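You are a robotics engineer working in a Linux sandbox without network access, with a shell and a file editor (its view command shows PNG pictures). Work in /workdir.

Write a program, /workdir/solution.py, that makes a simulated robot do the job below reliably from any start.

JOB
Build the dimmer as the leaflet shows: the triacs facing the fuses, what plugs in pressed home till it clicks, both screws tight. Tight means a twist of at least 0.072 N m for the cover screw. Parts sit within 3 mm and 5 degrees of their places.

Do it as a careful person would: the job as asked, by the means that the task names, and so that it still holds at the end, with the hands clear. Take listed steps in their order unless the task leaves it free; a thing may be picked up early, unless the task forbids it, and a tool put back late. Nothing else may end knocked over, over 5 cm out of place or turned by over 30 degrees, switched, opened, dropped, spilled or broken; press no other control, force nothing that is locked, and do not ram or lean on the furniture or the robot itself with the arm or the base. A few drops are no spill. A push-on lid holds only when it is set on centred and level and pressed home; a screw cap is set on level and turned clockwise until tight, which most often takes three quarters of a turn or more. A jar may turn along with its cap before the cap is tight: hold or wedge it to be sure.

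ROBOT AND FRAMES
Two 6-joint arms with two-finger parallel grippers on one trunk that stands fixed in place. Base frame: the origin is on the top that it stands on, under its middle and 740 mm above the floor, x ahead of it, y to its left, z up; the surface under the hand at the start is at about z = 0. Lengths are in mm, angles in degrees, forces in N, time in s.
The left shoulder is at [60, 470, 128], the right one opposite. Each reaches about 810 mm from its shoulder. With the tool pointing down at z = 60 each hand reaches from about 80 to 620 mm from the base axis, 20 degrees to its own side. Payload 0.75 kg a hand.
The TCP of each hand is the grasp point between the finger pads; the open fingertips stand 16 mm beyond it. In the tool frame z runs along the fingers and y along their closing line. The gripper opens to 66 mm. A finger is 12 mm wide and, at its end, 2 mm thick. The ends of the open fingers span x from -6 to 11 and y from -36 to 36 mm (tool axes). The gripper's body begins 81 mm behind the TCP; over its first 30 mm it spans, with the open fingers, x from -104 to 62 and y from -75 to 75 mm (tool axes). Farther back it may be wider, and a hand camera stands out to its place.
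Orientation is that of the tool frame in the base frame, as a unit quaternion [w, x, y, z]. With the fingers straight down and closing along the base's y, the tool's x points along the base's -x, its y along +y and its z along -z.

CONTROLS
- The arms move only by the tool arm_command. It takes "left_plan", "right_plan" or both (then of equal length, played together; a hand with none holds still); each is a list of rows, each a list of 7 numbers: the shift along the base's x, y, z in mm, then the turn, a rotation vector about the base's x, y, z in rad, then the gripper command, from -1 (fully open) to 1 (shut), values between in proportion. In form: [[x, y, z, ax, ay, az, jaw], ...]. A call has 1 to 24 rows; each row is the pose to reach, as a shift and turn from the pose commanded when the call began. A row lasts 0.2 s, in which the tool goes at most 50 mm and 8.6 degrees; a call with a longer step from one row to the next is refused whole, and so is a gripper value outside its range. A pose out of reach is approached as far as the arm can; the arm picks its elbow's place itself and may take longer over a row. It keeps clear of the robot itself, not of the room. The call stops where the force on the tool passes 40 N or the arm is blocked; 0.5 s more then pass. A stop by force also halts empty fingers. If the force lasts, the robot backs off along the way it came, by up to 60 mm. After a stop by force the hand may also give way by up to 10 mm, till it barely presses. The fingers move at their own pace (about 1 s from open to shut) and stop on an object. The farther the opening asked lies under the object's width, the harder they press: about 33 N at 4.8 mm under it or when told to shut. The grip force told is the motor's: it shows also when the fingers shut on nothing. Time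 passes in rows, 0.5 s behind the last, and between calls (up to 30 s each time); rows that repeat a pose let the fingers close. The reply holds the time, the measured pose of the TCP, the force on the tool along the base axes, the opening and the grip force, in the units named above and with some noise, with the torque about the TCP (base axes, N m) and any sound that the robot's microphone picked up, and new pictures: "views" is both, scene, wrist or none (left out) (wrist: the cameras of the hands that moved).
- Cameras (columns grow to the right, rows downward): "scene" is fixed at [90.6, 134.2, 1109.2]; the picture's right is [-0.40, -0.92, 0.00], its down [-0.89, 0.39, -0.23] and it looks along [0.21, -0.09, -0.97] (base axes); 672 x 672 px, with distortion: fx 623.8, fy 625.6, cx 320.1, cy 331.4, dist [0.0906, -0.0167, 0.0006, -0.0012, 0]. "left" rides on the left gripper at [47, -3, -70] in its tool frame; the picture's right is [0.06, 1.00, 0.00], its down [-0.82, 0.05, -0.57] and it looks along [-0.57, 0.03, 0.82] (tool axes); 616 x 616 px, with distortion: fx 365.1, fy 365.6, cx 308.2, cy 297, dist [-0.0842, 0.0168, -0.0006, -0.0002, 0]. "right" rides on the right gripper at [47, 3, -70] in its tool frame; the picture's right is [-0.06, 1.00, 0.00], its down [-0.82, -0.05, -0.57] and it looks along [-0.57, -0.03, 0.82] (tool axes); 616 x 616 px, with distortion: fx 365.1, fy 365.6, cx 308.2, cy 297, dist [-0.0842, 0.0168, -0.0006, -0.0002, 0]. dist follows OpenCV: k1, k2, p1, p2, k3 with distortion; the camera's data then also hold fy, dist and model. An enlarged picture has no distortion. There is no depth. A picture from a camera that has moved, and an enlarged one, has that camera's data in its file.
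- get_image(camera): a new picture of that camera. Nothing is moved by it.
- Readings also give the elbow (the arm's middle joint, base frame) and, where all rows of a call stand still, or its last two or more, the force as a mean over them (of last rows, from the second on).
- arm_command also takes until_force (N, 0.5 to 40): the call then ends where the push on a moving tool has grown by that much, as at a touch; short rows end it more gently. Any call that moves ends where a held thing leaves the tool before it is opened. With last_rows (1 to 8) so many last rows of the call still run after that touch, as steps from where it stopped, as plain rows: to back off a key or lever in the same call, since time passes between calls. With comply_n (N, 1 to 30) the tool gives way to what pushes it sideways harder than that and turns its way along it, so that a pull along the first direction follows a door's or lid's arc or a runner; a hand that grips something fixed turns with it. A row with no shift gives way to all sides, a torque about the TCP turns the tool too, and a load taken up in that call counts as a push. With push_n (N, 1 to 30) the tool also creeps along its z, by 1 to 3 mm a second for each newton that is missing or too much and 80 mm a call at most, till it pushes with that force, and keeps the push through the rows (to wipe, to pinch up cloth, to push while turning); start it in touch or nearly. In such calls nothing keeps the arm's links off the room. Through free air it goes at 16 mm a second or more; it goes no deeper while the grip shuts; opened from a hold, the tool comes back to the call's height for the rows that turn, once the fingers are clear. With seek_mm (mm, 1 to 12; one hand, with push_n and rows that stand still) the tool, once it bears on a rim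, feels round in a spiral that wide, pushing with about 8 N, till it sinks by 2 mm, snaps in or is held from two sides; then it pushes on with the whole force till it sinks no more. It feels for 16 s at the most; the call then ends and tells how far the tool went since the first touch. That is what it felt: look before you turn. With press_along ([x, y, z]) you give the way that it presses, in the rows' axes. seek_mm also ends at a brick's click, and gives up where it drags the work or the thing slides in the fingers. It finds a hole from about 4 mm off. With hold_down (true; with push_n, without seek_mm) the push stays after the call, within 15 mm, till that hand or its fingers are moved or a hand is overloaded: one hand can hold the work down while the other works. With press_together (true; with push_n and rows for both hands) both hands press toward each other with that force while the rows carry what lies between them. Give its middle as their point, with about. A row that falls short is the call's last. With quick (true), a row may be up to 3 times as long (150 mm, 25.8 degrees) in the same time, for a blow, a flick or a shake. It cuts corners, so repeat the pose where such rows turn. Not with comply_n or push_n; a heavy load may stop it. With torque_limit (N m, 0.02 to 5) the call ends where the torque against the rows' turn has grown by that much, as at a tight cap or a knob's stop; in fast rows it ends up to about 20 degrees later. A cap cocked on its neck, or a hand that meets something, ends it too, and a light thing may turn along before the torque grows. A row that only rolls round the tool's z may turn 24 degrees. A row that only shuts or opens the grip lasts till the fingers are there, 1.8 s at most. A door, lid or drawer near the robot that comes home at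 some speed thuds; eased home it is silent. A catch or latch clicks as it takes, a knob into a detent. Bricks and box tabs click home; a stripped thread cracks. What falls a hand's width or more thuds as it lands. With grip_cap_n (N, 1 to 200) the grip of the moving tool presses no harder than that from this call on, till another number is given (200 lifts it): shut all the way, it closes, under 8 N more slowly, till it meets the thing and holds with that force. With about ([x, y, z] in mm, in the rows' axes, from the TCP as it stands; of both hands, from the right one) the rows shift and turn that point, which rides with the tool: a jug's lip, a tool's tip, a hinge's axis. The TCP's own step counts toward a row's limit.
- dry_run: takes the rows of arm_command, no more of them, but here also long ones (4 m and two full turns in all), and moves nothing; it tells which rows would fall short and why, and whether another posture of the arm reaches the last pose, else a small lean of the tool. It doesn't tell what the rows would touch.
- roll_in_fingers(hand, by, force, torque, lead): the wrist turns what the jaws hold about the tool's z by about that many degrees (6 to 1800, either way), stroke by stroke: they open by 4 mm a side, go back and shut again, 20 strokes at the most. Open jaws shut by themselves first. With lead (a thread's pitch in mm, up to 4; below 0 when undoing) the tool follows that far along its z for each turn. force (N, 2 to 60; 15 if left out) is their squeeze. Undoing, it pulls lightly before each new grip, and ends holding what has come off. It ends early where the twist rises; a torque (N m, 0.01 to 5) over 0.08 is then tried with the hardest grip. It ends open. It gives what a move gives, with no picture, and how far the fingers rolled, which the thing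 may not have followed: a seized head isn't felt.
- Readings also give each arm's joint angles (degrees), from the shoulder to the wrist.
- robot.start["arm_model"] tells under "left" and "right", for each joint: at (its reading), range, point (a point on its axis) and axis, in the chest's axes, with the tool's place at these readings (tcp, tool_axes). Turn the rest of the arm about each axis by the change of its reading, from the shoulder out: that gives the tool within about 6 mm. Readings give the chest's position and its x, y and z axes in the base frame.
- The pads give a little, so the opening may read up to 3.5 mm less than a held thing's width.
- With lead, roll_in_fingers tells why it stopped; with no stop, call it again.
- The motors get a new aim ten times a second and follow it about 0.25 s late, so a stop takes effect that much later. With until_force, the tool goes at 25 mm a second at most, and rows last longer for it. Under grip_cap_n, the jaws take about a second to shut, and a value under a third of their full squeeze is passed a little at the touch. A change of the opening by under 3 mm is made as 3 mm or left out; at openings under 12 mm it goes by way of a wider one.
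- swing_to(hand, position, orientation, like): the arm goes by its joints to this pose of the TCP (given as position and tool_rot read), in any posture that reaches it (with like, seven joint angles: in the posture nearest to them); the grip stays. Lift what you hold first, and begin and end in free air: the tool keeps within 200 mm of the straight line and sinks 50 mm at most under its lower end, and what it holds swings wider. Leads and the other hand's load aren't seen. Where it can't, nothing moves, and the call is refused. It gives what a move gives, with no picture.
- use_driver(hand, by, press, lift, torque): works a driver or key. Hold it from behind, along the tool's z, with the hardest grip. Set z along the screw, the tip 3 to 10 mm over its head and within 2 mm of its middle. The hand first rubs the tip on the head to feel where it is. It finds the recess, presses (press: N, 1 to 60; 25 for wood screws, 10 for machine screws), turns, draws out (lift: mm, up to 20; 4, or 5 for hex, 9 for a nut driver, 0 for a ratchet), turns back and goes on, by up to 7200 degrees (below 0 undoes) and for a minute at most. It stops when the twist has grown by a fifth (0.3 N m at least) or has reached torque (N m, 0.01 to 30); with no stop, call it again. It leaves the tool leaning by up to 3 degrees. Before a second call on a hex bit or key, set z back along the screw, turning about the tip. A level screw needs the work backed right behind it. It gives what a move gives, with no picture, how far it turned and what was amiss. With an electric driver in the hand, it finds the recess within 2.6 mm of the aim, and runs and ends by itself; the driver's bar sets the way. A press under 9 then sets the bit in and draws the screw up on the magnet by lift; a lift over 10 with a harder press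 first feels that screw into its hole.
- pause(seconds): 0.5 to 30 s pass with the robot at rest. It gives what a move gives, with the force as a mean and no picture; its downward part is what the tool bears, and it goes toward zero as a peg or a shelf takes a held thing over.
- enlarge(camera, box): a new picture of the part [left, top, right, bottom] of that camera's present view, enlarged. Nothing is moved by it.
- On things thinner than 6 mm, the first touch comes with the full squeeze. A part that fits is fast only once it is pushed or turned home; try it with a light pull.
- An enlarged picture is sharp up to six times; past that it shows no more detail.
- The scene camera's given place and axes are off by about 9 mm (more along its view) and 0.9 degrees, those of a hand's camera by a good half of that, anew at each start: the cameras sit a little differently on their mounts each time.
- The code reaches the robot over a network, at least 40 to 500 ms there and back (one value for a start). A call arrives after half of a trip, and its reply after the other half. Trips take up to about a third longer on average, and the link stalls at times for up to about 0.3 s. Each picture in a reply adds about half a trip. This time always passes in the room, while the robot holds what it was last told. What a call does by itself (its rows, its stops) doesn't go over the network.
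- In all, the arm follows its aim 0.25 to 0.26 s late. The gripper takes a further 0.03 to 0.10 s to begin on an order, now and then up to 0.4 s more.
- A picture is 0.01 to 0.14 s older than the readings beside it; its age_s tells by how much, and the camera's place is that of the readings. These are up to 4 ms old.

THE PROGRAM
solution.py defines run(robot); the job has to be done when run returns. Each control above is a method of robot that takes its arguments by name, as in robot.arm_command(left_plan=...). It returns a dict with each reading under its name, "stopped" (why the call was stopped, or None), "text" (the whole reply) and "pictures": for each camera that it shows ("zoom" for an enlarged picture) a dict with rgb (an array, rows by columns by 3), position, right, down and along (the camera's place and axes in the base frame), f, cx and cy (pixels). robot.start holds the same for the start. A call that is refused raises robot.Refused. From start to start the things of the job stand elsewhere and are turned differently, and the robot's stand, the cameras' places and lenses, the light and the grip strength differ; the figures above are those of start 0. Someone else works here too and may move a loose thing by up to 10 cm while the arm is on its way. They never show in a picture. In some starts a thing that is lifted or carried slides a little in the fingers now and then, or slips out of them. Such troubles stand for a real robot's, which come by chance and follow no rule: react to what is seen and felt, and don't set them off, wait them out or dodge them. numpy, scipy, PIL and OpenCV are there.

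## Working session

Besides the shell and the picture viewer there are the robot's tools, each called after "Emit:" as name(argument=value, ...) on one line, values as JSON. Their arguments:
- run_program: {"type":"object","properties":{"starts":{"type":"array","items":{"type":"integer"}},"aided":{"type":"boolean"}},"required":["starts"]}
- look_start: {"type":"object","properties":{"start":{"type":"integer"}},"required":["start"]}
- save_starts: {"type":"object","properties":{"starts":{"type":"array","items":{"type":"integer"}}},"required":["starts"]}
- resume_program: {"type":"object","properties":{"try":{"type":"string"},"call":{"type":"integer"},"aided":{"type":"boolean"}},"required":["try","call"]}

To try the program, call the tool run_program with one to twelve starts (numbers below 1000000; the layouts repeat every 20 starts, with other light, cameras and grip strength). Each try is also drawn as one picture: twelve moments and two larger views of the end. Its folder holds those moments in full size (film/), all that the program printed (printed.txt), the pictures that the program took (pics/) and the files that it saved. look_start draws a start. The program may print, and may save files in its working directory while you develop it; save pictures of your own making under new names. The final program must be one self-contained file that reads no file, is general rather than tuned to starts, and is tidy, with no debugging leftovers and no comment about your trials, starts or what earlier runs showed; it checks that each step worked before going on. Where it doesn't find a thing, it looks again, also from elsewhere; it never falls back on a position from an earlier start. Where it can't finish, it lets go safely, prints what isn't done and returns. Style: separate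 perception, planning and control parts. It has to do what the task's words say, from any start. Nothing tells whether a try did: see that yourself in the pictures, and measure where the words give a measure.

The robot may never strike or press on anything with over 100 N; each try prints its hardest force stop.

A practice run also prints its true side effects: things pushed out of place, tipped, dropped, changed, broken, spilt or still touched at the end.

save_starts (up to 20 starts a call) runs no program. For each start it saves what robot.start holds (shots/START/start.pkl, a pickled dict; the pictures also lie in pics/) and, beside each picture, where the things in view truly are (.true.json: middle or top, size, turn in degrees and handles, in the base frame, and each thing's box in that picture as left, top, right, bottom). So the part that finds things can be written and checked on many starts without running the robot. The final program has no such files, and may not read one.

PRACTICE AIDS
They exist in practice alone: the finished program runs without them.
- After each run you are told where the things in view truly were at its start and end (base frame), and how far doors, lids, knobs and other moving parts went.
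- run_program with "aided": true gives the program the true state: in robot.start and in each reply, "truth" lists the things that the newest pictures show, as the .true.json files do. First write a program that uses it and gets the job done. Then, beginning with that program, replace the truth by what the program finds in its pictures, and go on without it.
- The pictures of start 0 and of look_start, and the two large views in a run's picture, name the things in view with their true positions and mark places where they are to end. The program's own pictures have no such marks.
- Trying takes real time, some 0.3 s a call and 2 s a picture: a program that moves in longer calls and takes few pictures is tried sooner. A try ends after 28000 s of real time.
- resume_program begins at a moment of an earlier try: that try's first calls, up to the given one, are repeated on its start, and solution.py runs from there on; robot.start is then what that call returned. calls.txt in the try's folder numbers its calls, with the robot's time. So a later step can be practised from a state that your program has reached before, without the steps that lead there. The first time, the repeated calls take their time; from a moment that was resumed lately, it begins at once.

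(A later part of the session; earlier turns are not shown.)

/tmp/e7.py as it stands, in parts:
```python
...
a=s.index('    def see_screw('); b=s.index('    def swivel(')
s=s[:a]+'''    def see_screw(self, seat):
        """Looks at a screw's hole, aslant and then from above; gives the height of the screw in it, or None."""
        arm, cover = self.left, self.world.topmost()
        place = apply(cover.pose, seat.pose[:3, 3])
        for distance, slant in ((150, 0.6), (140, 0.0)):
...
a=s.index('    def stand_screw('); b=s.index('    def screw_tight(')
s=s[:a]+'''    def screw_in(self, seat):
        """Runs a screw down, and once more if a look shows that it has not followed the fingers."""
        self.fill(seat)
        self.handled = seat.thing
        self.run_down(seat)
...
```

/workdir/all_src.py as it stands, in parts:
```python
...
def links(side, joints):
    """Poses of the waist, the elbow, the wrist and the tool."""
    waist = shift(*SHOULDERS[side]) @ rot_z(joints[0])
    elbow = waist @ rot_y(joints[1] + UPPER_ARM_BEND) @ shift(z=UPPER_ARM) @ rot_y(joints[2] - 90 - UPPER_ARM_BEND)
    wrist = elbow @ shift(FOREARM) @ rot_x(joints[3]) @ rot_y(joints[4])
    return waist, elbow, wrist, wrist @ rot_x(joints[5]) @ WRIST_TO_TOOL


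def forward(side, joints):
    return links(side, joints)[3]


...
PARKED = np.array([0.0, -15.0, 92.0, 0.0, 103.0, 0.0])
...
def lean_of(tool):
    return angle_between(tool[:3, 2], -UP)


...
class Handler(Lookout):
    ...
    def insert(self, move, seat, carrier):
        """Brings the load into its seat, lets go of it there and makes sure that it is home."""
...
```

```bash
cd /workdir && cat src/i_planning.py
```

```text
# ======================================================================================
# Planning, part 1: room for the hand
# ======================================================================================

WIDEST = 66.0
PARKED = np.array([0.0, -15.0, 92.0, 0.0, 103.0, 0.0])


class Trouble(Exception):
    """A step did not go as planned; it may be tried again."""


class Probe:
    """Points on the hand and its load, in the tool's frame; those far from the fingertips want more room."""

    FINGER = np.vstack([solid.skin(spacing) for solid, spacing in zip(finger_shape(0)[2:], (2.5, 6))])
    BODY = np.vstack([solid.skin(9) for solid in hand_shape()])

    def __init__(self, opening, load=None):
        finger = self.FINGER + (0, opening / 2, 0)
        points = np.vstack([finger, finger * (1, -1, 1), self.BODY])
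        far = 16 - points[:, 2]
        if load is not None:
            points = np.vstack([points, apply(load.local, load.kind.skin)])
            far = np.r_[far, np.zeros(len(load.kind.skin))]
        self.points, self.grades, self.lifts = points, np.searchsorted((25, 60), far), 0.5 + 0.05 * far
        self.marks = points[np.r_[points.argmin(0), points.argmax(0)]]

    def lowest(self, tool):
        return (self.points @ tool[2, :3]).min() + tool[2, 3]


class Terrain:
    """The height of everything that one arm has to keep off, grown sideways by a series of margins."""

    MARGINS = (1, 2, 4, 7, 11)

    def __init__(self, world, arm, *left_out):
        outlines = [apply(thing.pose, solid.points) for thing in world.things for solid in thing.kind.solids
                    if solid.solid and thing not in left_out]
        outlines += [solid.points for solid in arm.fixtures()]
        heights = np.zeros(GRID_SIZE, np.float32)
        for points in sorted(outlines, key=lambda points: points[:, 2].max()):
            corners = cv2.convexHull(np.int32((points[:, 1::-1] - GRID_CORNER[::-1] - 0.5) * 16))
            cv2.fillConvexPoly(heights, corners, float(points[:, 2].max()), shift=4)
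        heights = np.maximum(heights, world.strange_heights())
        self.layers = np.array([cv2.dilate(heights, cv2.getStructuringElement(cv2.MORPH_ELLIPSE, (2 * r + 1, 2 * r + 1)))
                                for r in self.MARGINS])

    def under(self, points, grades):
        cells = np.clip(points[:, :2] - GRID_CORNER, 0, GRID_SIZE - 1).astype(int)
        return self.layers[grades, cells[:, 0], cells[:, 1]]

    def clearance(self, probe, tool, extra=0):
        """How far the hand could sink at a pose; `extra` (0 to 2) asks for wider margins."""
        points = apply(tool, probe.points)
        return (points[:, 2] - probe.lifts - self.under(points, probe.grades + extra)).min()


def raised(arm, tool, rise):
    """Joint angles that lift the tool from a pose, as straight up as the arm's reach lets them."""
    outward = unit((tool[:3, 3] - SHOULDERS[arm.side]) * (1, 1, 0))
    for share in (0.0, -0.15, 0.15, -0.3, 0.3, -0.5, 0.5, -0.8, 0.8):
        higher = arm.reach(moved(tool, rise * (UP + share * outward)))
        if higher is not None:
            return higher
    return None


def tucked(arm, joints):
    """The same posture with the hand at a middle distance from the shoulder, where it can swing freely."""
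    tool = forward(arm.side, joints)
    outward = (tool[:3, 3] - SHOULDERS[arm.side]) * (1, 1, 0)
    for radius in (280, 330, 380, 430, 480):
        nearer = arm.reach(moved(tool, unit(outward) * radius - outward))
        if nearer is not None:
            return nearer
    return joints


def stations(arm, probe, joints):
    """Postures by which the hand may leave or reach one: ever higher over it, and drawn in to where it swings freely."""
    tool, over = forward(arm.side, joints), [joints]
    for rise in np.subtract((30, 55, 80, 105, 130, 160, 200), probe.lowest(tool)):
        if rise > 0:
            higher = raised(arm, tool, rise)
            over.append(over[-1] - (0, 4, 0, 0, 0, 0) if higher is None else higher)
    return [*over, *(tucked(arm, each) for each in over), *(over[-1] + (swing, 0, 0, 0, 0, 0) for swing in (-9, 9)),
            np.r_[joints[0], PARKED[1:5], joints[5]]]


def cheapest_path(costs, goal, passable):
    """The nodes after the first on the cheapest way to a goal; asks whether a leg is passable only when that matters."""
    costs, passable = costs.copy(), functools.cache(passable)
    while True:
        distances, onward = dijkstra(costs, indices=goal, return_predecessors=True)
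        if distances[0] == math.inf:
            return None
        path = [0]
        while path[-1] != goal:
            path.append(onward[path[-1]])
        blocked = next((leg for leg in zip(path, path[1:]) if not passable(*leg)), None)
        if blocked is None:
            return path[1:]
        costs[blocked] = costs[blocked[::-1]] = math.inf


def route(arm, terrain, probe, start, goal):
    """Waypoints in joint space; the farther the hand is aside from both ends of its way, the more room it keeps."""
    ends = [forward(arm.side, joints) for joints in (start, goal)]
    marks = np.array([apply(end, probe.marks) for end in ends])
    least = [min(terrain.clearance(probe, end), 0.0) - 0.5 for end in ends]
    first = stations(arm, probe, start)
    nodes = np.array(first + stations(arm, probe, goal))

    def free(joints, bands):
        tool = forward(arm.side, joints)
        aside = np.linalg.norm((apply(tool, probe.marks) - marks)[..., :2], axis=2).max(1)
        extra = np.searchsorted(bands, aside.min())
        return (terrain.clearance(probe, tool, extra) > (least[aside.argmin()], 10, 18)[extra]
                and (extra < 2 or arm.clear_of_post(joints)))

    def passable(bands, i, j):
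        legs = np.linspace(nodes[i], nodes[j], 2 + int(np.abs(nodes[j] - nodes[i]).max() / 1.5))
        return all(free(joints, bands) for joints in (*legs[::-4], *legs))

    far = np.array([norm((forward(arm.side, joints)[:3, 3] - SHOULDERS[arm.side])[:2]) > 530 for joints in nodes])
    steps = nodes[:, None] - nodes
    wide_swings = (far | far[:, None]) & (np.abs(steps[..., 0]) > 30)
    costs = 12 + np.linalg.norm(steps * (1, 1, 1, 0.6, 0.6, 0.4), axis=2) + 150 * wide_swings
    for bands in ((7, 25), (25, 60)):
        path = cheapest_path(costs, len(first), functools.partial(passable, bands))
        if path:
            return list(nodes[path])
    raise Trouble("no free way")


def posture(side, point, out, aside, roll):
    """An orientation of the tool over a point: leaning outward and aside, and rolled about its fingers."""
    return rot_z(heading(point - SHOULDERS[side])) @ rot_x(aside) @ rot_y(-out) @ rot_z(roll) @ rot_y(180)


def viewpoints(arm, terrain, point, distance):
    """Joint angles at which the hand camera sees a point from a distance, each with its line of sight."""
    probe, found = Probe(WIDEST), []
    for angles in itertools.product((-15, 0, 15, 30, 45, 60), (-25, 0, 25), range(-150, 151, 30)):
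        turn = posture(arm.side, point, *angles)
        camera = turn @ arm.calibration.mount @ arm.calibration.told
        sight = camera[:3, :3] @ unit((0, -0.25, 1))
        tool = moved(turn, point - distance * sight - camera[:3, 3])
        joints = arm.reach(tool)
        if joints is not None and terrain.clearance(probe, tool, 2) > 20:
            found.append((joints, sight))
    return found


# ======================================================================================
# Planning, part 2: grasps, and the moves that bring a thing to its seat
# ======================================================================================

PINCH = np.array([3.6, 0.0, 11.0])
TIP_CORNERS = np.array([[-1.4, 0.0, 16.0], [8.6, 0.0, 16.0]])
LEANS = (0, -10, 10, -20, 20, -30, 30, -35, 35, -40, 40, -45, 45, -50, 50, -55)

Move = collections.namedtuple("Move", "cost arm hold opening target final rough", defaults=(False,))


def lean_of(tool):
    return angle_between(tool[:3, 2], -UP)


def grasps(kind, pose, steepest, aside, rough):
    """Tool poses that pinch a resting thing across a level span, each with that span and a cost.

    Rough ones close from any side, so the thing may shift and turn between the fingers.
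    """
    corners, pinch = apply(pose, kind.corners), apply(pose, kind.pinch)
    around = [rot_z(angle)[:3, 0] for angle in range(0, 360, 15)]
    if rough:
        closings = [(way, 2.0 * math.ceil(np.abs((corners - pinch) @ way).max()), 2 * np.ptp(corners @ way)) for way in around]
    elif kind.turns:
        closings = [(s * pose[:3, k], span, 8 * k) for k, span in enumerate(kind.spans) for s in SIDES
                    if span and abs(pose[2, k]) < 0.2]
    elif abs(pose[2, 2]) > 0.9:
        closings = [(way, kind.spans[0], 0) for way in around]
    else:
        closings = [(s * np.cross(pose[:3, 2], UP), kind.spans[0], 0) for s in SIDES]
    floor = corners[:, 2].min()
    for (closing, span, cost), lean in itertools.product(closings, LEANS):
        if abs(lean) <= steepest:
            turn = rot_z(heading(closing) - 90) @ rot_y(180 - lean)
            tool = moved(turn, pinch + aside * np.cross(closing, UP) - apply(turn, PINCH))
            yield moved(tool, max(0.0, floor + 1.2 - apply(tool, TIP_CORNERS)[:, 2].min()) * UP), span, cost


class Planner:
    """Chooses the next move for one thing: onto its seat if it can be, else to a better rest on the table.

    A bold planner goes as near to the robot's own body as the robot lets it, and asks it a limited number of times.
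    """

    def __init__(self, world, arms, thing, bold=False):
        self.world, self.arms, self.thing, self.kind, self.bold = world, arms, thing, thing.kind, bold
        self.terrain = functools.cache(lambda arm, *left_out: Terrain(world, arm, *left_out))
        self.probe, self.known, self.questions = functools.cache(Probe), {}, 150 * bold

    def permitted(self, arm, joints):
        self.questions -= 1
        return self.questions >= 0 and arm.rehearse(joints)

    def strain(self, arm, tool, opening, *left_out):
        """What it costs to have the open hand at a pose: nothing with room all round, infinite if it can't be."""
        key = (arm, opening, left_out, (tool.round(2) + 0.0).tobytes())
            self.known[key] = math.inf
            joints, terrain, probe = arm.reach(tool), self.terrain(arm, *left_out), self.probe(opening)
            if (joints is not None and terrain.clearance(probe, tool) > 0 and arm.reach(moved(tool, 45 * UP)) is not None
                    and terrain.clearance(probe, tool, 2) > -100 and arm.clear_of_post(joints) and not arm.is_barred(tool)
                    and ((far := arm.far_from_body(joints, probe)) or self.permitted(arm, joints))):
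                cramped = sum(terrain.clearance(probe, tool, extra) < 0 for extra in (1, 2)) + 2 * (not far)
                margins = np.minimum(joints - arm.offsets - LOWEST, HIGHEST - joints + arm.offsets)
                self.known[key] = 7 * cramped + np.maximum((5, 5, 27, 10, 14, 8) - margins, 0).sum()

    def holds(self, arm, pose, steepest, *left_out, asides=(0,), rough=False):
        """The ways to pick the thing up at a pose: cost, the thing's pose in the hand, and the opening before."""
        if self.thing.carrier is arm and not left_out:
            return [(0.0, self.thing.local, arm.opening + 14)]
        found = []
        for aside in asides:
            for tool, span, cost in grasps(self.kind, pose, steepest, aside, rough):
                strain, opening = min((self.strain(arm, tool, span + spare, *left_out) + toll, span + spare)
                                      for spare, toll in ((14, 0), (7, 9)))
                if strain < math.inf and self.terrain(arm, *left_out or [self.thing]).clearance(self.probe(span), tool) > 0:
                    cost += sum(30 for other in self.world.tried if all(np.less(gap(other, tool), (15, 25))))
                    found.append((strain + cost + 0.12 * lean_of(tool) + 2 * abs(aside), inverse(tool) @ pose, opening))
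        return found

    def pairings(self, arm, holds, target, steepest, final):
        """The moves that carry the thing to a target pose, or to one that looks the same."""
        targets = target @ np.array(self.kind.symmetries)
        slant = 0.4 if final and self.kind is FUSE else 0.07
        for cost, hold, opening in holds:
            tools = targets @ inverse(hold)
            upright = (np.abs(tools[:, 2, 1]) < slant) & (-tools[:, 2, 2] > math.cos(math.radians(steepest)))
            for alike, tool in zip(targets[upright], tools[upright]):
                strain = self.strain(arm, tool, self.kind.span(hold) + 6, self.thing)
                if strain < math.inf:
                    yield Move(cost + strain + (0.3 if final else 0.1) * lean_of(tool), arm, hold, opening, alike, final)

    def onto_seat(self, pose, seat, goal, *left_out):
        """The cheapest move onto a seat. A screw is held so that the camera looks along it, and can aim it well."""
        arm = self.arms[0]
        holds = self.holds(arm, pose, 55 if self.kind is SCREW else seat.steepest, *left_out)
        if self.kind is SCREW:
            eye = arm.calibration.told[:3, 3] - PINCH
            holds = [(cost + askew, hold, opening) for cost, hold, opening in holds
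                     if (askew := angle_between(hold[:3, 2], eye)) < (19 if self.bold else 9)]
        return min(self.pairings(arm, holds, goal, seat.steepest, True), key=lambda move: move.cost, default=None)

    def spots(self, arm):
        """Free places on the table within an arm's reach, the best for the left arm first."""
        heights = self.terrain(arm, self.thing).layers[0]
        room = cv2.distanceTransform(np.uint8(heights < 0.5), cv2.DIST_L2, 3)[::20, ::20].ravel()
        places = np.indices(heights[::20, ::20].shape).reshape(2, -1).T * 20 + GRID_CORNER
        own, left = (np.linalg.norm(places - SHOULDERS[side][:2], axis=1) for side in (arm.side, "left"))
        near = np.linalg.norm(places - self.thing.pose[:2, 3], axis=1)
        costs = 0.3 * np.maximum(75 - room, 0) + 0.08 * np.maximum(np.abs(left - 370) - 70, 0) + 0.02 * near
        usable = (room > min(self.kind.radius + 8, 66)) & (own < 650) & (near > 15)
        return sorted(zip(costs[usable], map(tuple, places[usable])))

    def promising(self, pose, seat, goal):
        """Whether the left arm could go on from a rest: onto the seat, or by tipping the thing a quarter turn."""
        if self.onto_seat(pose, seat, goal, self.thing):
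            return True
        return tilt(self.kind, pose, goal) > 85 and any(
            inverse(hold)[2, 2] < -0.6 or (pose[2, 2] < -0.9 and abs(inverse(hold)[2, 2]) < 0.8)
            for _, hold, _ in self.holds(self.arms[0], pose, 55, self.thing))

    def onto_table(self, arm, rests, seat, goal, rough=False):
        """The cheapest of the first few moves that leave the thing at a promising rest."""
        steepest, found = 55 if self.kind.radius < 50 else 36, []
        for share in (0.0, 0.27, 0.45):
            aside = share * min(self.kind.radius, 14 if rough else 22)
            holds = self.holds(arm, self.thing.pose, steepest, asides={-aside, aside}, rough=rough)
            if holds:
                break
        wary = Planner(self.world, self.arms, self.thing) if self.bold else self
        terrain, effort = self.terrain(arm, self.thing), 0
        for cost, spot in self.spots(arm) if holds else ():
            for rest, yaw in itertools.product(rests, range(0, 360, 20)):
                target = shift(*spot) @ rot_z(yaw) @ rest
                if terrain.under(apply(target, self.kind.skin), 3).max() < 0.5:
                    move = min(wary.pairings(arm, holds, target, steepest, False), key=lambda move: move.cost, default=None)
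                    effort += 3 if move else 1
                    if move and wary.promising(target, seat, goal):
                        found.append(move._replace(cost=move.cost + cost, rough=rough))
            if len(found) > 12 or effort > 1500:
                break
        return min(found, key=lambda move: move.cost, default=None)

    def next_move(self, seat, goal):
        move, now = self.onto_seat(self.thing.pose, seat, goal), tilt(self.kind, self.thing.pose, goal)
        tilts = {rest.tobytes(): round(tilt(self.kind, rest, goal) / 45) for rest in self.kind.rests}
        for level, arm in itertools.product(sorted(set(tilts.values())), self.arms):
            if move is None and now / 45 - 2.5 < level < now / 45 + 0.5:
                move = self.onto_table(arm, [rest for rest in self.kind.rests if tilts[rest.tobytes()] == level], seat, goal)
        return move

    def rough_move(self, seat, goal):
        """A move that gets a small thing out of a tight spot by whatever grip there is room for."""
        rest = self.kind.resting(frame(self.thing.pose[:3, :3], 0))
        moves = (self.onto_table(arm, [rest], seat, goal, True) for arm in self.arms if self.kind not in LARGE)
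        return next(filter(None, moves), None)

    def drag(self, holder, seat, goal):
        """A move that draws the holder, with the thing on it, a short way to where the thing can be taken."""
        arm, helper = self.arms[0], Planner(self.world, self.arms, holder, self.bold)
        holds = sorted(helper.holds(arm, holder.pose, 30, asides=(-22, 22)), key=lambda hold: hold[0])
        outward = heading(holder.pose[:3, 3] - SHOULDERS[arm.side])
        for rough, length, turn in itertools.product((False, True), (38, 28, 18), (0, -20, 20, -40, 40, -60, 60)):
            way = length * rot_z(outward + turn)[:3, 0]
            swept = np.vstack([apply(moved(holder.pose, share * way), holder.kind.skin) for share in (0.5, 1.0)])
            there = moved(self.thing.pose, way)
            if (self.terrain(arm, self.thing, holder).under(swept, 1).max() < 0.5
                    and (self.holds(arm, there, 30, self.thing, holder, rough=True) if rough
                         else self.onto_seat(there, seat, goal, self.thing, holder))):
                for cost, hold, opening in holds:
                    if all(self.strain(arm, moved(holder.pose, share * way) @ inverse(hold), opening, self.thing, holder)
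                           < math.inf for share in (0.5, 1.0)):
                        return Move(cost, arm, hold, opening, moved(holder.pose, way), False)
        return None

    def poke(self):
        """A pose of the shut fingertips on the thing's top, aslant to any ribs on it."""
        pose, arm = self.thing.pose, self.arms[0]
        top = np.r_[pose[:2, 3], apply(pose, self.kind.corners)[:, 2].max()]
        turns = [rot_z(heading(self.thing.carrier.pose[:3, 0]) + yaw) @ rot_x(aside) @ rot_y(180 - lean)
                 for yaw in (45, 135, 225, 315) for lean in (0, -8, 8, -16, 16) for aside in (0, -8, 8)]
        tools = [moved(turn, top - apply(turn, TIP_CORNERS.mean(0))) for turn in turns]
        return min(tools, key=lambda tool: min(self.strain(arm, moved(tool, -2 * UP), 0.0, self.thing), 500) + lean_of(tool))

    def swivel(self):
        """A pose of the tool at which the held screwdriver would lie along the fingers with its tip on free table."""
        arm, found = self.arms[0], []
        terrain, probe = self.terrain(arm, self.thing), self.probe(arm.opening)
        slant = rot_y(180 + math.copysign(60, self.thing.local[0, 2]))
        length = norm(apply(self.thing.local, DRIVER_TIP) - PINCH)
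        for _, spot in self.spots(arm):
            for yaw in range(0, 360, 20):
                end = shift(*spot, 0.7) @ rot_z(yaw) @ slant @ shift(*-PINCH - length * UP)
                start = moved(end, (*spot, 1) - apply(end @ self.thing.local, DRIVER_TIP))
                joints = [arm.reach(tool) for tool in (start, end, moved(start, 40 * UP))]
                if (all(each is not None and arm.clear_of_post(each) and arm.far_from_body(each, probe) for each in joints)
                        and min(terrain.clearance(probe, tool, 2) for tool in (start, end)) > 10
                        and terrain.under(apply(end, PINCH + np.outer(np.arange(0, length, 5), UP)), 4).max() < 1):
                    found.append((sum(abs(each[3]) + abs(each[4] - 70) for each in joints), end))
            if len(found) > 60:
                break
        return min(found, key=lambda pair: pair[0], default=(0, None))[1], length

    def driver_grasp(self, pose):
        """The hold on the screwdriver at a pose that is most nearly along it, from behind."""
        arm = self.arms[0]
        holds = [(cost + 150 * hold[2, 2], hold, opening) for cost, hold, opening in self.holds(arm, pose, 55, self.thing)
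                 if hold[2, 2] < -0.2]
        if not holds:
            raise Trouble("no way to take the screwdriver")
        cost, hold, opening = min(holds, key=lambda entry: entry[0])
        return Move(cost, arm, hold, opening, pose, False)


def tilt(kind, pose, goal):
    """By how many degrees a thing has to be tipped to stand as it does at its goal."""
    return min(angle_between(pose[2, :3], (goal @ alike)[2, :3]) for alike in kind.symmetries)
```

```bash
cd /workdir && cat > exp/t_park.py <<'E'
import sys; sys.path.insert(0,'/workdir')
from all_src import *
np.set_printoptions(precision=0,suppress=True,linewidth=200)
for st in ([64.6,51.5,11.2,0.1,118.7,64.4],[64.5,48.7,15.3,0.1,116.5,64.4],[63.1,33.4,44.3,0,103,62.8],[0,-3.8,99.2,0,85.4,0]):
    st=np.array(st); print(st)
    for s in np.linspace(0,1,11):
        j=st+(PARKED-st)*s; p=forward('right',j); l=links('right',j)
        print('  ',p[:3,3],'wrist',l[2][:3,3],round(lean_of(p)))
E
./py exp/t_park.py; ./py -c "
import cv2,numpy as np
ims=[cv2.imread('runs/058_start150/film/'+n) for n in ('00_0s.png','01_6s.png')]
cv2.imwrite('/tmp/a.png',np.hstack(ims))"
```

```text
[ 65.  52.  11.   0. 119.  64.]
   [289.  12. 206.] wrist [291.  16. 406.] 1
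   [334. -29. 230.] wrist [336. -25. 430.] 1
   [371. -76. 251.] wrist [373. -73. 451.] 1
   [ 398. -129.  270.] wrist [ 401. -127.  470.] 1
   [ 416. -184.  286.] wrist [ 418. -182.  485.] 1
   [ 423. -240.  298.] wrist [ 425. -239.  498.] 1
   [ 421. -295.  306.] wrist [ 423. -294.  506.] 1
   [ 409. -347.  311.] wrist [ 411. -347.  511.] 0
   [ 390. -394.  312.] wrist [ 391. -394.  512.] 0
   [ 363. -436.  309.] wrist [ 364. -436.  508.] 0
   [ 332. -470.  301.] wrist [ 332. -470.  501.] 0
[ 64.  49.  15.   0. 116.  64.]
   [289.  11. 213.] wrist [290.  12. 413.] 1
   [333. -31. 235.] wrist [334. -30. 435.] 0
   [369. -79. 255.] wrist [370. -78. 455.] 0
   [ 396. -132.  273.] wrist [ 397. -131.  472.] 0
   [ 413. -187.  287.] wrist [ 414. -186.  487.] 0
   [ 420. -243.  298.] wrist [ 421. -242.  498.] 0
   [ 418. -297.  306.] wrist [ 418. -297.  506.] 0
   [ 407. -348.  310.] wrist [ 407. -348.  510.] 0
   [ 388. -395.  311.] wrist [ 388. -395.  511.] 0
   [ 362. -436.  308.] wrist [ 363. -436.  508.] 0
   [ 332. -470.  301.] wrist [ 332. -470.  501.] 0
[ 63.  33.  44.   0. 103.  63.]
   [289. -19. 210.] wrist [290. -17. 410.] 1
   [326. -63. 228.] wrist [328. -61. 427.] 1
   [ 357. -110.  244.] wrist [ 358. -109.  443.] 1
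   [ 379. -160.  258.] wrist [ 380. -159.  458.] 0
   [ 393. -211.  270.] wrist [ 394. -210.  470.] 0
   [ 399. -262.  281.] wrist [ 400. -261.  480.] 0
   [ 398. -311.  289.] wrist [ 399. -310.  489.] 0
   [ 390. -357.  295.] wrist [ 391. -357.  495.] 0
   [ 376. -399.  299.] wrist [ 376. -399.  499.] 0
   [ 356. -437.  301.] wrist [ 356. -437.  501.] 0
   [ 332. -470.  301.] wrist [ 332. -470.  501.] 0
[ 0. -4. 99.  0. 85.  0.]
   [ 395. -470.  203.] wrist [ 398. -470.  403.] 1
   [ 391. -470.  214.] wrist [ 393. -470.  413.] 1
   [ 385. -470.  224.] wrist [ 388. -470.  424.] 1
   [ 380. -470.  234.] wrist [ 382. -470.  434.] 1
   [ 374. -470.  244.] wrist [ 376. -470.  444.] 0
   [ 368. -470.  254.] wrist [ 369. -470.  454.] 0
   [ 361. -470.  264.] wrist [ 362. -470.  463.] 0
   [ 354. -470.  273.] wrist [ 355. -470.  473.] 0
   [ 347. -470.  283.] wrist [ 348. -470.  482.] 0
   [ 340. -470.  292.] wrist [ 340. -470.  492.] 0
   [ 332. -470.  301.] wrist [ 332. -470.  501.] 0
```

View /tmp/a.png

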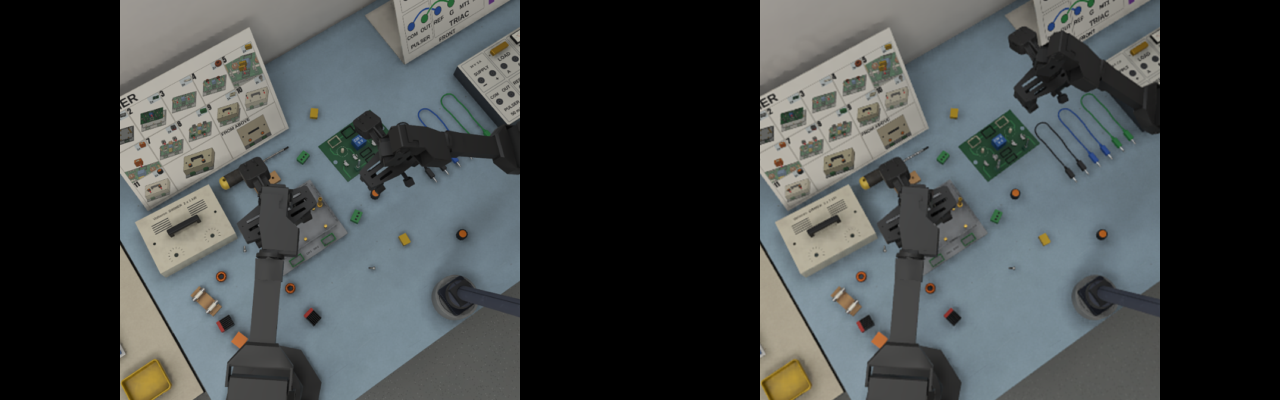

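```bash
cd /workdir && cat lg; ./lg 058_start146 "app \[|stops so far|cand|lowered" | cut -c1-210 | sed -n 1,110p
```

```text
#!/bin/bash
# ./lg RUN [exclude-regex]
grep -vE "cand|    app${2:+|$2}" /workdir/runs/$1*/log.txt | sed -E 's/ +/ /g; s/\[ /[/g; s/ \]/]/g' | cut -c1-200
[0|0] STEP 0 find the parts real 0 cpu 1
[23|60] GAINS left [0.92 1.02 1.06]
[47|99] CHECKPOINT 47
[47|99] STEP 1 fit the board real 126 cpu 21
[47|99] MOVE left board [466.22 -46.03 0.] cost 24 lean 35 35 True
[50|118] carrier base 0.83 525 [0.24 0.68 0.52 0.01 -0.06 -0.02]
[53|125] measure board 0.81 725 0.75 [-0.18 0.03 0.13] [0.52 0.22 -0.92]
[56|133] at grasp [-0.93 -0.12 -0.38 0.09 -0.12 -0.06] [2.8 -1.2 2.8]
[57|134] gripped 29.4 30 32.6
[61|144] held board 0.71 641 [-0.54 -0.11 0.25 0.11 0.19 0.04] 29.4
[74|168] seated 0.7 [0.51 0.99 0.37] 0.4
[74|168] CHECKPOINT 74
[74|168] STEP 2 fit the fuse real 181 cpu 22
[74|168] MOVE left fuse [338.17 402.08 10.8] cost 14 lean 0 23 True
[77|176] measure fuse 0.7 85 0.9 [0.14 -0.04 -0.07] [0.66 -1.28 -1.23]
[80|183] at grasp [-0.18 1.05 -0.57 0.14 0.08 -0.02] [1.1 0.1 2.9]
[81|184] gripped 8.6 9.6 33.3
[85|196] held fuse 0.67 77 [-2.41 -0.41 4.41 0.01 -8.89 0.01] 8.6
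[85|196] carrier board 0.79 379 [-0.13 -0.45 0.94 -0.3 -0.08 0.11]
[91|211] pressed 12 [-0.92 0.79 -2.48] [2.05 -1.58 9.98]
[92|213] pressed 20 [-1.11 0.79 -2.98] [2.34 -1.27 18.23]
[93|215] pressed 26 [-0.92 0.79 -3.09] [3.65 -1.85 25.12]
[102|234] pressed 16 [-0.01 -0.05 -0.14] [-0.52 0.3 17.83]
[103|236] pressed 24 [-0.03 -0.02 -0.26] [2.3 -2.46 26.86]
[104|238] pressed 30 [0.09 0.05 -0.34] [1.48 -1.7 29.99]
[105|240] pressed 36 [0.19 0.05 -0.44] [1.92 -1.68 33.57]
[107|244] TROUBLE 2 fit the fuse the fuse does not click
[114|254] carrier board 0.79 711 [1.68 -1.32 0.58 0.02 -0.1 -0.17]
[114|254] MOVE left fuse [343.15 255.9 25.59] cost 37 lean 40 40 [180. 60. 5.]
[117|263] measure fuse 0.57 70 0.68 [-0.03 0.01 -2.95] [-1.71 -4.19 1.47]
[120|270] at grasp [-1.19 -0.63 -1.15 -0.23 -0.07 -0.04] [1.2 -1.8 2.5]
[121|271] gripped 8.6 9.6 32.4
[124|278] held fuse 0.31 32 [0.61 0. 0.14 -0.89 -2.91 -1.08] 8.6
[124|278] TROUBLE 2 fit the fuse the fuse is not in the hand as it should be
[136|302] carrier board 0.79 714 [-0.12 0.45 0.54 0.06 -0.23 -0.16]
[136|302] MOVE left fuse holder [317.54 408. 0.] cost 53 lean 10 10 [354.49 399.1 0.]
[139|324] measure fuse holder 0.78 151 0.97 [0.03 0.07 0.4] [0.21 0.62 0.26]
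[142|331] at grasp [-0.07 0.11 0.48 -0.05 0.04 -0.15] [-0.1 0. 2.9]
[143|333] gripped 28.9 30 32.8
[147|340] dry_run every row is in reach
[148|340] dry_run every row is in reach
[149|340] dry_run left hand would fall short: row 13, 14, 15 (row 13: the arm would meet the robot's body; short by 6.0 mm and 1.0 degrees; no clear posture reaches the last pose from here; it does wi
[150|340] dry_run left hand would fall short: row 13, 14, 15 (row 13: the arm would meet the robot's body; short by 6.0 mm and 1.0 degrees; no clear posture reaches the last pose from here; it does wi
[151|340] dry_run left hand would fall short: row 12, 13, 14, 15 (row 12: the arm would meet the robot's body; short by 4.0 mm and 5.0 degrees; no clear posture reaches the last pose from here; it doe
[152|340] dry_run left hand would fall short: row 12, 13, 14, 15 (row 12: the arm would meet the robot's body; short by 4.0 mm and 5.0 degrees; no clear posture reaches the last pose from here; it doe
[153|340] dry_run left hand would fall short: row 12, 13, 14, 15 (row 12: the arm would meet the robot's body; short by 6.0 mm and 6.0 degrees; no clear posture reaches the last pose from here; it doe
[154|340] dry_run left hand would fall short: row 12, 13, 14, 15 (row 12: the arm would meet the robot's body; short by 6.0 mm and 6.0 degrees; no clear posture reaches the last pose from here; it doe
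[154|340] MOVE left fuse [341.44 251.71 25.59] cost 75 lean 20 20 [180. 60. 4.96]
[157|402] measure fuse 0.68 65 0.99 [-0. 0. 0.43] [1.3 -3.77 0.22]
[160|409] at grasp [0.13 0.19 -1.17 -0. 0.13 0.01] [0.8 -0.7 3.]
[161|410] gripped 14.2 9.6 32.8
[168|426] MOVE left fuse [180. 60. 4.96] cost 7 lean 0 22 True
[170|430] measure fuse 0.31 32 0.62 [-0. -0. 17.98] [2.6 -8.25 -0.17]
[170|430] TROUBLE 2 fit the fuse the fuse is not where it was
[177|442] carrier board 0.8 724 [-1.23 -1.8 0.67 0.1 -0. 2.31]
[177|442] MOVE left fuse [332.9 405.78 10.79] cost 14 lean 0 23 True
[180|450] measure fuse 0.66 81 0.86 [-0.14 0.05 0.16] [-2.14 2.33 -1.4]
[184|459] at grasp [-0.93 -0.08 -0.95 -0.01 -0.09 0.11] [0.8 -0.3 3.2]
[185|461] gripped 8.6 9.6 32.9
[189|472] held fuse 0.65 89 [0.22 -0.28 -0.01 0. 0.12 -0.08] 8.6
[189|472] carrier board 0.68 611 [0.56 0.64 0.41 -0.03 0.05 -0.01]
[195|486] arm_command heard: snap
[195|486] pressed 12 [0.04 -0.02 -0.16] [3.09 -1.62 18.09]
[198|492] CHECKPOINT 198
[198|492] STEP 3 fit the fuse real 597 cpu 157
[198|492] MOVE left fuse [180.68 64.01 5.] cost 7 lean 0 23 True
[201|498] measure fuse 0.35 33 0.78 [0.05 0.01 -7.5] [0.09 -0.94 -0.4]
[201|498] TROUBLE 3 fit the fuse the fuse is not where it was
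[208|509] carrier board 0.8 720 [-0.74 -0.59 0.76 0.13 0. 0.02]
[210|513] MOVE left fuse [373.97 110.82 17.86] cost 87 lean 0 0 [180. 60. 5.]
[212|521] measure fuse 0.23 23 0.27 [-0. 0.01 -0.62] [2.18 1.51 -0.19]
[212|521] TROUBLE 3 fit the fuse the fuse is not where it was
[219|532] carrier board 0.77 696 [0.45 -0.19 0.41 0.05 0.07 0.05]
[229|547] MOVE left fuse [580.72 46.14 5.] cost 91 lean 35 29 [180. 60. 5.]
[231|556] measure fuse 0.26 28 0.43 [-0. -0. -0.56] [5.41 0.36 -0.04]
[231|556] TROUBLE 3 fit the fuse the fuse is not where it was
[238|567] carrier board 0.77 695 [-0.16 0.09 0.35 0.07 0.05 -0.02]
[238|567] MOVE left fuse [432.49 226.98 13.45] cost 105 lean 35 3 [180. 60. 5.]
[241|579] measure fuse 0.47 40 0.67 [0. -0. -8.39] [-1.65 22.58 0.17]
[241|579] MOVE left fuse [430.84 249.57 13.45] cost 107 lean 30 3 [180. 60. 5.]
[244|591] measure fuse 0.34 34 0.81 [-0. -0. 7.08] [2.34 -6.94 -0.03]
[244|591] TROUBLE 3 fit the fuse the fuse is not where it was
[251|603] carrier board 0.79 708 [0.17 -0.16 0.19 0.1 0.01 -0.]
[261|617] MOVE left fuse [433.82 140.71 16.23] cost 91 lean 10 3 [180. 60. 5.]
[263|627] measure fuse 0.53 23 0.46 [0.04 0. 4.1] [-26. 27.41 0.39]
[263|627] TROUBLE 3 fit the fuse there is no way to take the fuse
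[270|640] carrier board 0.78 699 [-0.16 0.05 0.25 0.07 0.07 -0.]
[272|643] TROUBLE 3 fit the fuse there is no way to take the fuse
[279|655] carrier board 0.78 704 [0.1 -0.13 0.36 0.11 0.09 0.06]
[279|655] MOVE left fuse [584.04 183.45 5.] cost 88 lean 20 3 [180. 60. 5.]
[282|665] measure fuse 0.31 39 0.48 [-0.03 0. -1.85] [4.2 -35.34 1.1]
[282|665] TROUBLE 3 fit the fuse the fuse is not where it was
[289|678] carrier board 0.76 685 [-0.57 0.22 0.74 0.09 -0.09 -0.13]
[289|678] MOVE left fuse [433.47 183.47 14.41] cost 106 lean 30 0 [180. 60. 5.]
[292|692] measure fuse 0.34 35 0.77 [-0. -0. 2.09] [2.18 -2.68 -0.04]
[292|692] TROUBLE 3 fit the fuse the fuse is not where it was
[297|703] END rss 363 cpu 197 real 795
```

```bash
cd /workdir && ls runs/058_start146 | head -80 | tr '\n' ' '; cat exp/mshow.py; cat exp/dev.py; grep -n "FUSE" src/c_models.py; sed -n 1,75p src/c_models.py
```

```text
calls.txt ck_198.pkl ck_47.pkl ck_74.pkl film film.png log.txt pics printed.txt show solution.py # ./py exp/mshow.py size cols [c] run/pattern ...
from dev import *
size,cols=int(sys.argv[1]),int(sys.argv[2]); pats=sys.argv[3:]; crop='c' in pats; raw='r' in pats; ims=[]
for p in pats:
    if '/' not in p: continue
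    run,p=p.split('/')
    for f in sorted(glob.glob(sorted(glob.glob(f'/workdir/runs/*start{run}' if '_' not in run else f'/workdir/runs/{run}'))[-1]+f'/show/*{p}*.pkl')):
        v,k,pose,oth=loadshow(f)
        if crop: v=v.around(pose[:3,3],k.radius+10,20)
        im=overlay(v,[] if raw else [(k.solids,pose)],oth,size/v.size.max()); im=cv2.copyMakeBorder(im,0,max(0,size-im.shape[0]),0,max(0,size-im.shape[1]),0)[:size,:size].copy()
        cv2.putText(im,run+' '+os.path.basename(f)[:-4],(4,16),0,0.5,(0,255,255),1); ims.append(im)
tile(ims,'/tmp/a.png',cols,size); print(len(ims))
import sys,json,glob,pickle,os
def _load(names=None):
    src=''.join(open(f).read() for f in sorted(glob.glob('/workdir/src/[a-y]_*.py')))
    exec(compile(src,'/workdir/all_src.py','exec'),globals())
    open('/workdir/all_src.py','w').write(src)
_load()
DEBUG=False
np.set_printoptions(precision=2,suppress=True,linewidth=170)
def loadpic(f):
    d=json.load(open(f.replace('.png','.json'))); d['rgb']=cv2.imread(f)[:,:,::-1].copy(); return d
def overlay(view,items,others=(),scale=1,gain=1.3,match=True):
    im=cv2.resize(np.clip(view.rgb[:,:,::-1]*float(gain),0,255).astype(np.uint8),None,fx=scale,fy=scale,interpolation=cv2.INTER_CUBIC)
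    for k,(s,p) in enumerate(items):
        o=Outline(view,s,p,list(others)+[it for j,it in enumerate(items) if j!=k],spacing=4,limit=2500)
        if not len(o.points): continue
        px,n,off,found=o.match(view,p,2.0)
        for u,f,d in zip(px,found,off):
            cv2.circle(im,(int(((u[0]+.5)*scale-.5)*16),int(((u[1]+.5)*scale-.5)*16)),14,(0,255,0) if f and abs(d)<1.2 else (255,0,255),-1,cv2.LINE_AA,4)
    return im
def tile(ims,out,cols=3,size=None):
    s=size or max(i.shape[0] for i in ims)
    ims=[cv2.resize(i,(s,s),interpolation=cv2.INTER_AREA) if i.shape[:2]!=(s,s) else i for i in ims]
    while len(ims)%cols: ims.append(np.zeros_like(ims[0]))
    cv2.imwrite(out,np.vstack([np.hstack(ims[i:i+cols]) for i in range(0,len(ims),cols)]))
def qm(q): return Rotation.from_quat([q[1],q[2],q[3],q[0]]).as_matrix()
def tw(T):
    t=to_twist(T); return np.r_[t[:3],np.degrees(t[3:])]
def loadplan(f):
    d=pickle.load(open(f,'rb')); v=View.__new__(View); v.rgb=cv2.imdecode(d['rgb'],1); v.focal,v.centre,v.pose,v.dist,v._tones=d['focal'],d['centre'],d['pose'],np.zeros(5),{}; v.size=np.array(v.rgb.shape[1::-1]); return v
def grid(ims,out,cols,scale=1):
    ims=[cv2.resize(i,None,fx=scale,fy=scale,interpolation=cv2.INTER_AREA) for i in ims]
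    while len(ims)%cols: ims.append(np.zeros_like(ims[0]))
    cv2.imwrite(out,np.vstack([np.hstack(ims[i:i+cols]) for i in range(0,len(ims),cols)]))
def truth(s): return json.load(open(f'/workdir/shots/{s%20}/pics/000_scene.true.json'))['things']
def unpack(d):
    v=View.__new__(View); v.rgb=cv2.imdecode(d['rgb'],1); v.focal,v.centre,v.pose,v.dist,v._tones=d['focal'],d['centre'],d['pose'],d['dist'],{}
    v.size=np.array(v.rgb.shape[1::-1]); v.fingers=[(finger_shape(o),p) for p,o in d['fingers']]; return v
class FakeRobot:
    def __init__(s,n): s.start=pickle.load(open(f'/workdir/shots/{n%20}/start.pkl','rb'))
def fake(n):
    L=Lookout(FakeRobot(n))
    for a in (L.left,L.right):
        def play(rows,a=a,**k): a.aim=a.read=forward(a.side,rows[-1]-a.offsets); a.rows=getattr(a,'rows',0)+len(rows)
        a.play=play; a.look=lambda:None
    return L
KINDS={k.name:k for k in STOCK}
def loadworld(n,W=None):
    W=W or World(); th,W.bare,off=pickle.load(open(f'/tmp/world{n}.pkl','rb')); W.things=[Thing(KINDS[k],p) for k,p in th]; return W
def P(*a): 
    if DEBUG: print(*a)
def SHOW(*a): pass
def loadshow(f):
    d=pickle.load(open(f,'rb')); v=unpack(d['view']); return v,KINDS[d['kind']],d['pose'],[(KINDS[k].solids,p) for k,p in d['others']]+v.fingers
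def loadck(f,robot=None):
    class U(pickle.Unpickler):
        def persistent_load(s,p): return KINDS[p[1]] if p[0]=='kind' else robot if p[0]=='robot' else globals()[p[1]]
    B=U(open(glob.glob('/workdir/runs/'+f)[0],'rb')).load(); new=leaflet()
    for a,b in zip(new,B.seats): a.thing=b.thing
    for a in (B.left,B.right): a.__dict__.setdefault('lead',np.zeros(6)); a.__dict__.setdefault('command',a.__dict__.get('aim')); a.__dict__.setdefault('gains',np.ones(3)); a.__dict__.setdefault('barred',[]); a.__dict__.setdefault('at_limit',False)
    B.seats=new; return B
def wire(view,items,scale,gain=1.2):
    im=cv2.resize(np.clip(view.rgb[:,:,::-1]*float(gain),0,255).astype(np.uint8),None,fx=scale,fy=scale,interpolation=cv2.INTER_CUBIC)
    for solids,pose in items:
        for s in solids:
            for e in s.edges:
                if e[12]:
                    a,b=((view.project(apply(pose,e[:6].reshape(2,3)))+.5)*scale-.5)*16
                    cv2.line(im,tuple(a.astype(int)),tuple(b.astype(int)),(0,0,255),1,cv2.LINE_AA,4)
    return im
def showfiles(run,pat): return sorted(glob.glob(glob.glob(f'/workdir/runs/{run}*')[0]+f'/show/*{pat}*.pkl'))
CFG={}
def sweep_views(run,B,n=12):
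    ck=sorted(glob.glob(glob.glob(f'/workdir/runs/{run}')[0]+'/pics/*left.png'))
    a=B.left; k=len(a.calibration.sightings); out=[]
    a.gains=colour_gains([loadpic(f)['rgb'] for f in ck[1:1+k]])
    for f in ck[1+k:1+k+n]: a.opening=66; out.append(balanced(a.view(loadpic(f))))
    return out
ASKED=[0]
def _rehearse(a,joints):
    ASKED[0]+=1
    pts=apply(forward(a.side,joints-a.offsets),Probe(30).points); r=np.linalg.norm((pts-SHOULDERS[a.side])[:,:2],axis=1)
    return bool((r>np.where(pts[:,2]<80,110,72)).all() and np.linalg.norm(pts[:,:2],axis=1).min()>45)
Arm.rehearse=_rehearse
140:FUSE = Kind("fuse", [rod(4.8, -10, 10, WHITE), *(rod(5, *sorted((s * 10, s * 19)), STEEL, shiny=True) for s in SIDES)],
207:            *(Seat(FUSE, BOARD, shift(s * 47, -22, top + 9) @ rot_y(90), 7, 24, True, 1.0) for s in SIDES),
# ======================================================================================
# The dimmer: its parts, and where the leaflet puts them (x right, y back, z up as assembled)
# ======================================================================================

TABLE, BLACK, GREY, STEEL, DULL_STEEL = (122, 143, 157), (30, 30, 32), (128, 132, 137), (120, 118, 117), (78, 76, 74)
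WHITE, IVORY, BEIGE, CARD = (195, 195, 188), (185, 175, 150), (192, 190, 173), (165, 130, 90)
RED, ORANGE, COPPER, BRASS, RUBBER = (154, 53, 49), (195, 114, 48), (160, 82, 35), (200, 155, 55), (52, 50, 47)
YELLOW, GREEN, PCB, TRACE, BLUE = (178, 150, 47), (60, 122, 75), (42, 80, 55), (60, 122, 78), (58, 91, 146)

PLATE_TOP = 8.0
BOARD_BOTTOM = PLATE_TOP + 7.0
BOARD_THICKNESS = 1.6
COVER_HEIGHT = 52.0
CHAMFER = 0.85
SIDES = (-1, 1)


class Kind:
    """A sort of thing.

    keys: colours that give it away in a picture, each with the middle and the breadth of its patch.
    ups: the directions of its own frame that can point up when it rests, the usual one first.
    turns: how many turns about its z leave it looking the same (0: any); flips: whether it has no top end.
    twins: turns that leave its outline alike, so that only a close look tells them apart.
    pinch: the point to take it by; spans: its width there along each own axis that the fingers may close along.
    """

    def __init__(self, name, solids, keys=(), ups=((0, 0, 1),), turns=1, flips=False, twins=(),
                 pinch=(0, 0, 0), spans=None):
        self.name, self.solids, self.keys, self.turns, self.flips = name, Shape(solids), keys, turns, flips
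        self.pinch, self.spans = np.array(pinch, float), spans
        self.corners = np.vstack([solid.points for solid in solids])
        self.corners = self.corners[ConvexHull(self.corners).vertices]
        self.radius = np.linalg.norm(self.corners, axis=1).max()
        self.rests = [self.resting(rot_x(180) if up[2] == -1 else aligning(up, UP)) for up in ups]
        count = turns or 48
        self.symmetries = [rot_z(360 * k / count) @ rot_x(flip) for k in range(count) for flip in (0, 180)[:1 + flips]]
        self.twins = [np.eye(4), *twins]
        self.skin = np.vstack([solid.skin(max(3.0, self.radius / 16)) for solid in solids if solid.solid])

    def span(self, hold):
        """Its width between the fingers, given its pose in the hand."""
        return self.spans[np.abs(hold[1, :len(self.spans)]).argmax()]

    def resting(self, pose, level=0.0):
        """The pose lowered or raised until the thing stands on the level."""
        return moved(pose, (level - apply(pose, self.corners)[:, 2].min()) * UP)


def base_shape():
    top = PLATE_TOP
    solids = [box(196, 172, top - 3, top, GREY, 0, -14), box(195, 171, 0, top - 3, GREY, 0, -14, fit=False)]
    for s in SIDES:
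        solids += [box(170, 3.3, top - 1, top + 5, GREY, 0, s * 67.2, fit=False),
                   box(3.3, 120, top - 1, top + 5, GREY, s * 93.2, 0, fit=False),
                   lathe([(top, 4.5), (top + 48.5, 4.5), (top + 50, 3.3)], BRASS, s * 80),
                   rod(6.8, top - 1, BOARD_BOTTOM, BRASS, s * 80),
                   *socket(30.6, 14.6, top, 6, GREEN, s * 47, -86.9)]
    return solids + [rod(4, top - 1, BOARD_BOTTOM, BRASS, x, y) for x in (-60, 0, 60) for y in (-55, 0, 55)]


def board_shape():
    top = BOARD_THICKNESS
    solids = [box(178, 126, 0, top, PCB), box(30, 26.5, 1, 27.2, BLUE, 0, 3), *socket(28.7, 20.6, top, 5, BLACK, 0, 46),
              *socket(26.7, 11.6, top, 4, BLACK, 0, -28), *socket(26.7, 11.6, top, 4, BLACK, 0, -50)]
    for s in SIDES:
        x = s * 47
        solids += [*socket(26.6, 18.6, top, 5.3, IVORY, x, 46),
                   lathe([(1, 4.5), (14.7, 4.5), (17.7, 3)], IVORY, x, 12),
                   box(13.6, 13.6, 1, 14.2, (45, 85, 65), x, -50), rod(4, 1, 21, STEEL, x, -50), rod(3, 1, 62, STEEL, x, -50),
                   rod(6, top - 0.02, top + 0.02, TABLE, s * 80, solid=False)]
        for a, b in (((26, -12), (26, 4)), ((69, 20), (69, 33)), ((76, -58), (76, -30)),
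                     ((18, 46), (30, 46)), ((18, -50), (36, -50))):
            solids.append(stripe((s * a[0], a[1]), (s * b[0], b[1]), 2.7, top, TRACE))
        for end in SIDES:
```

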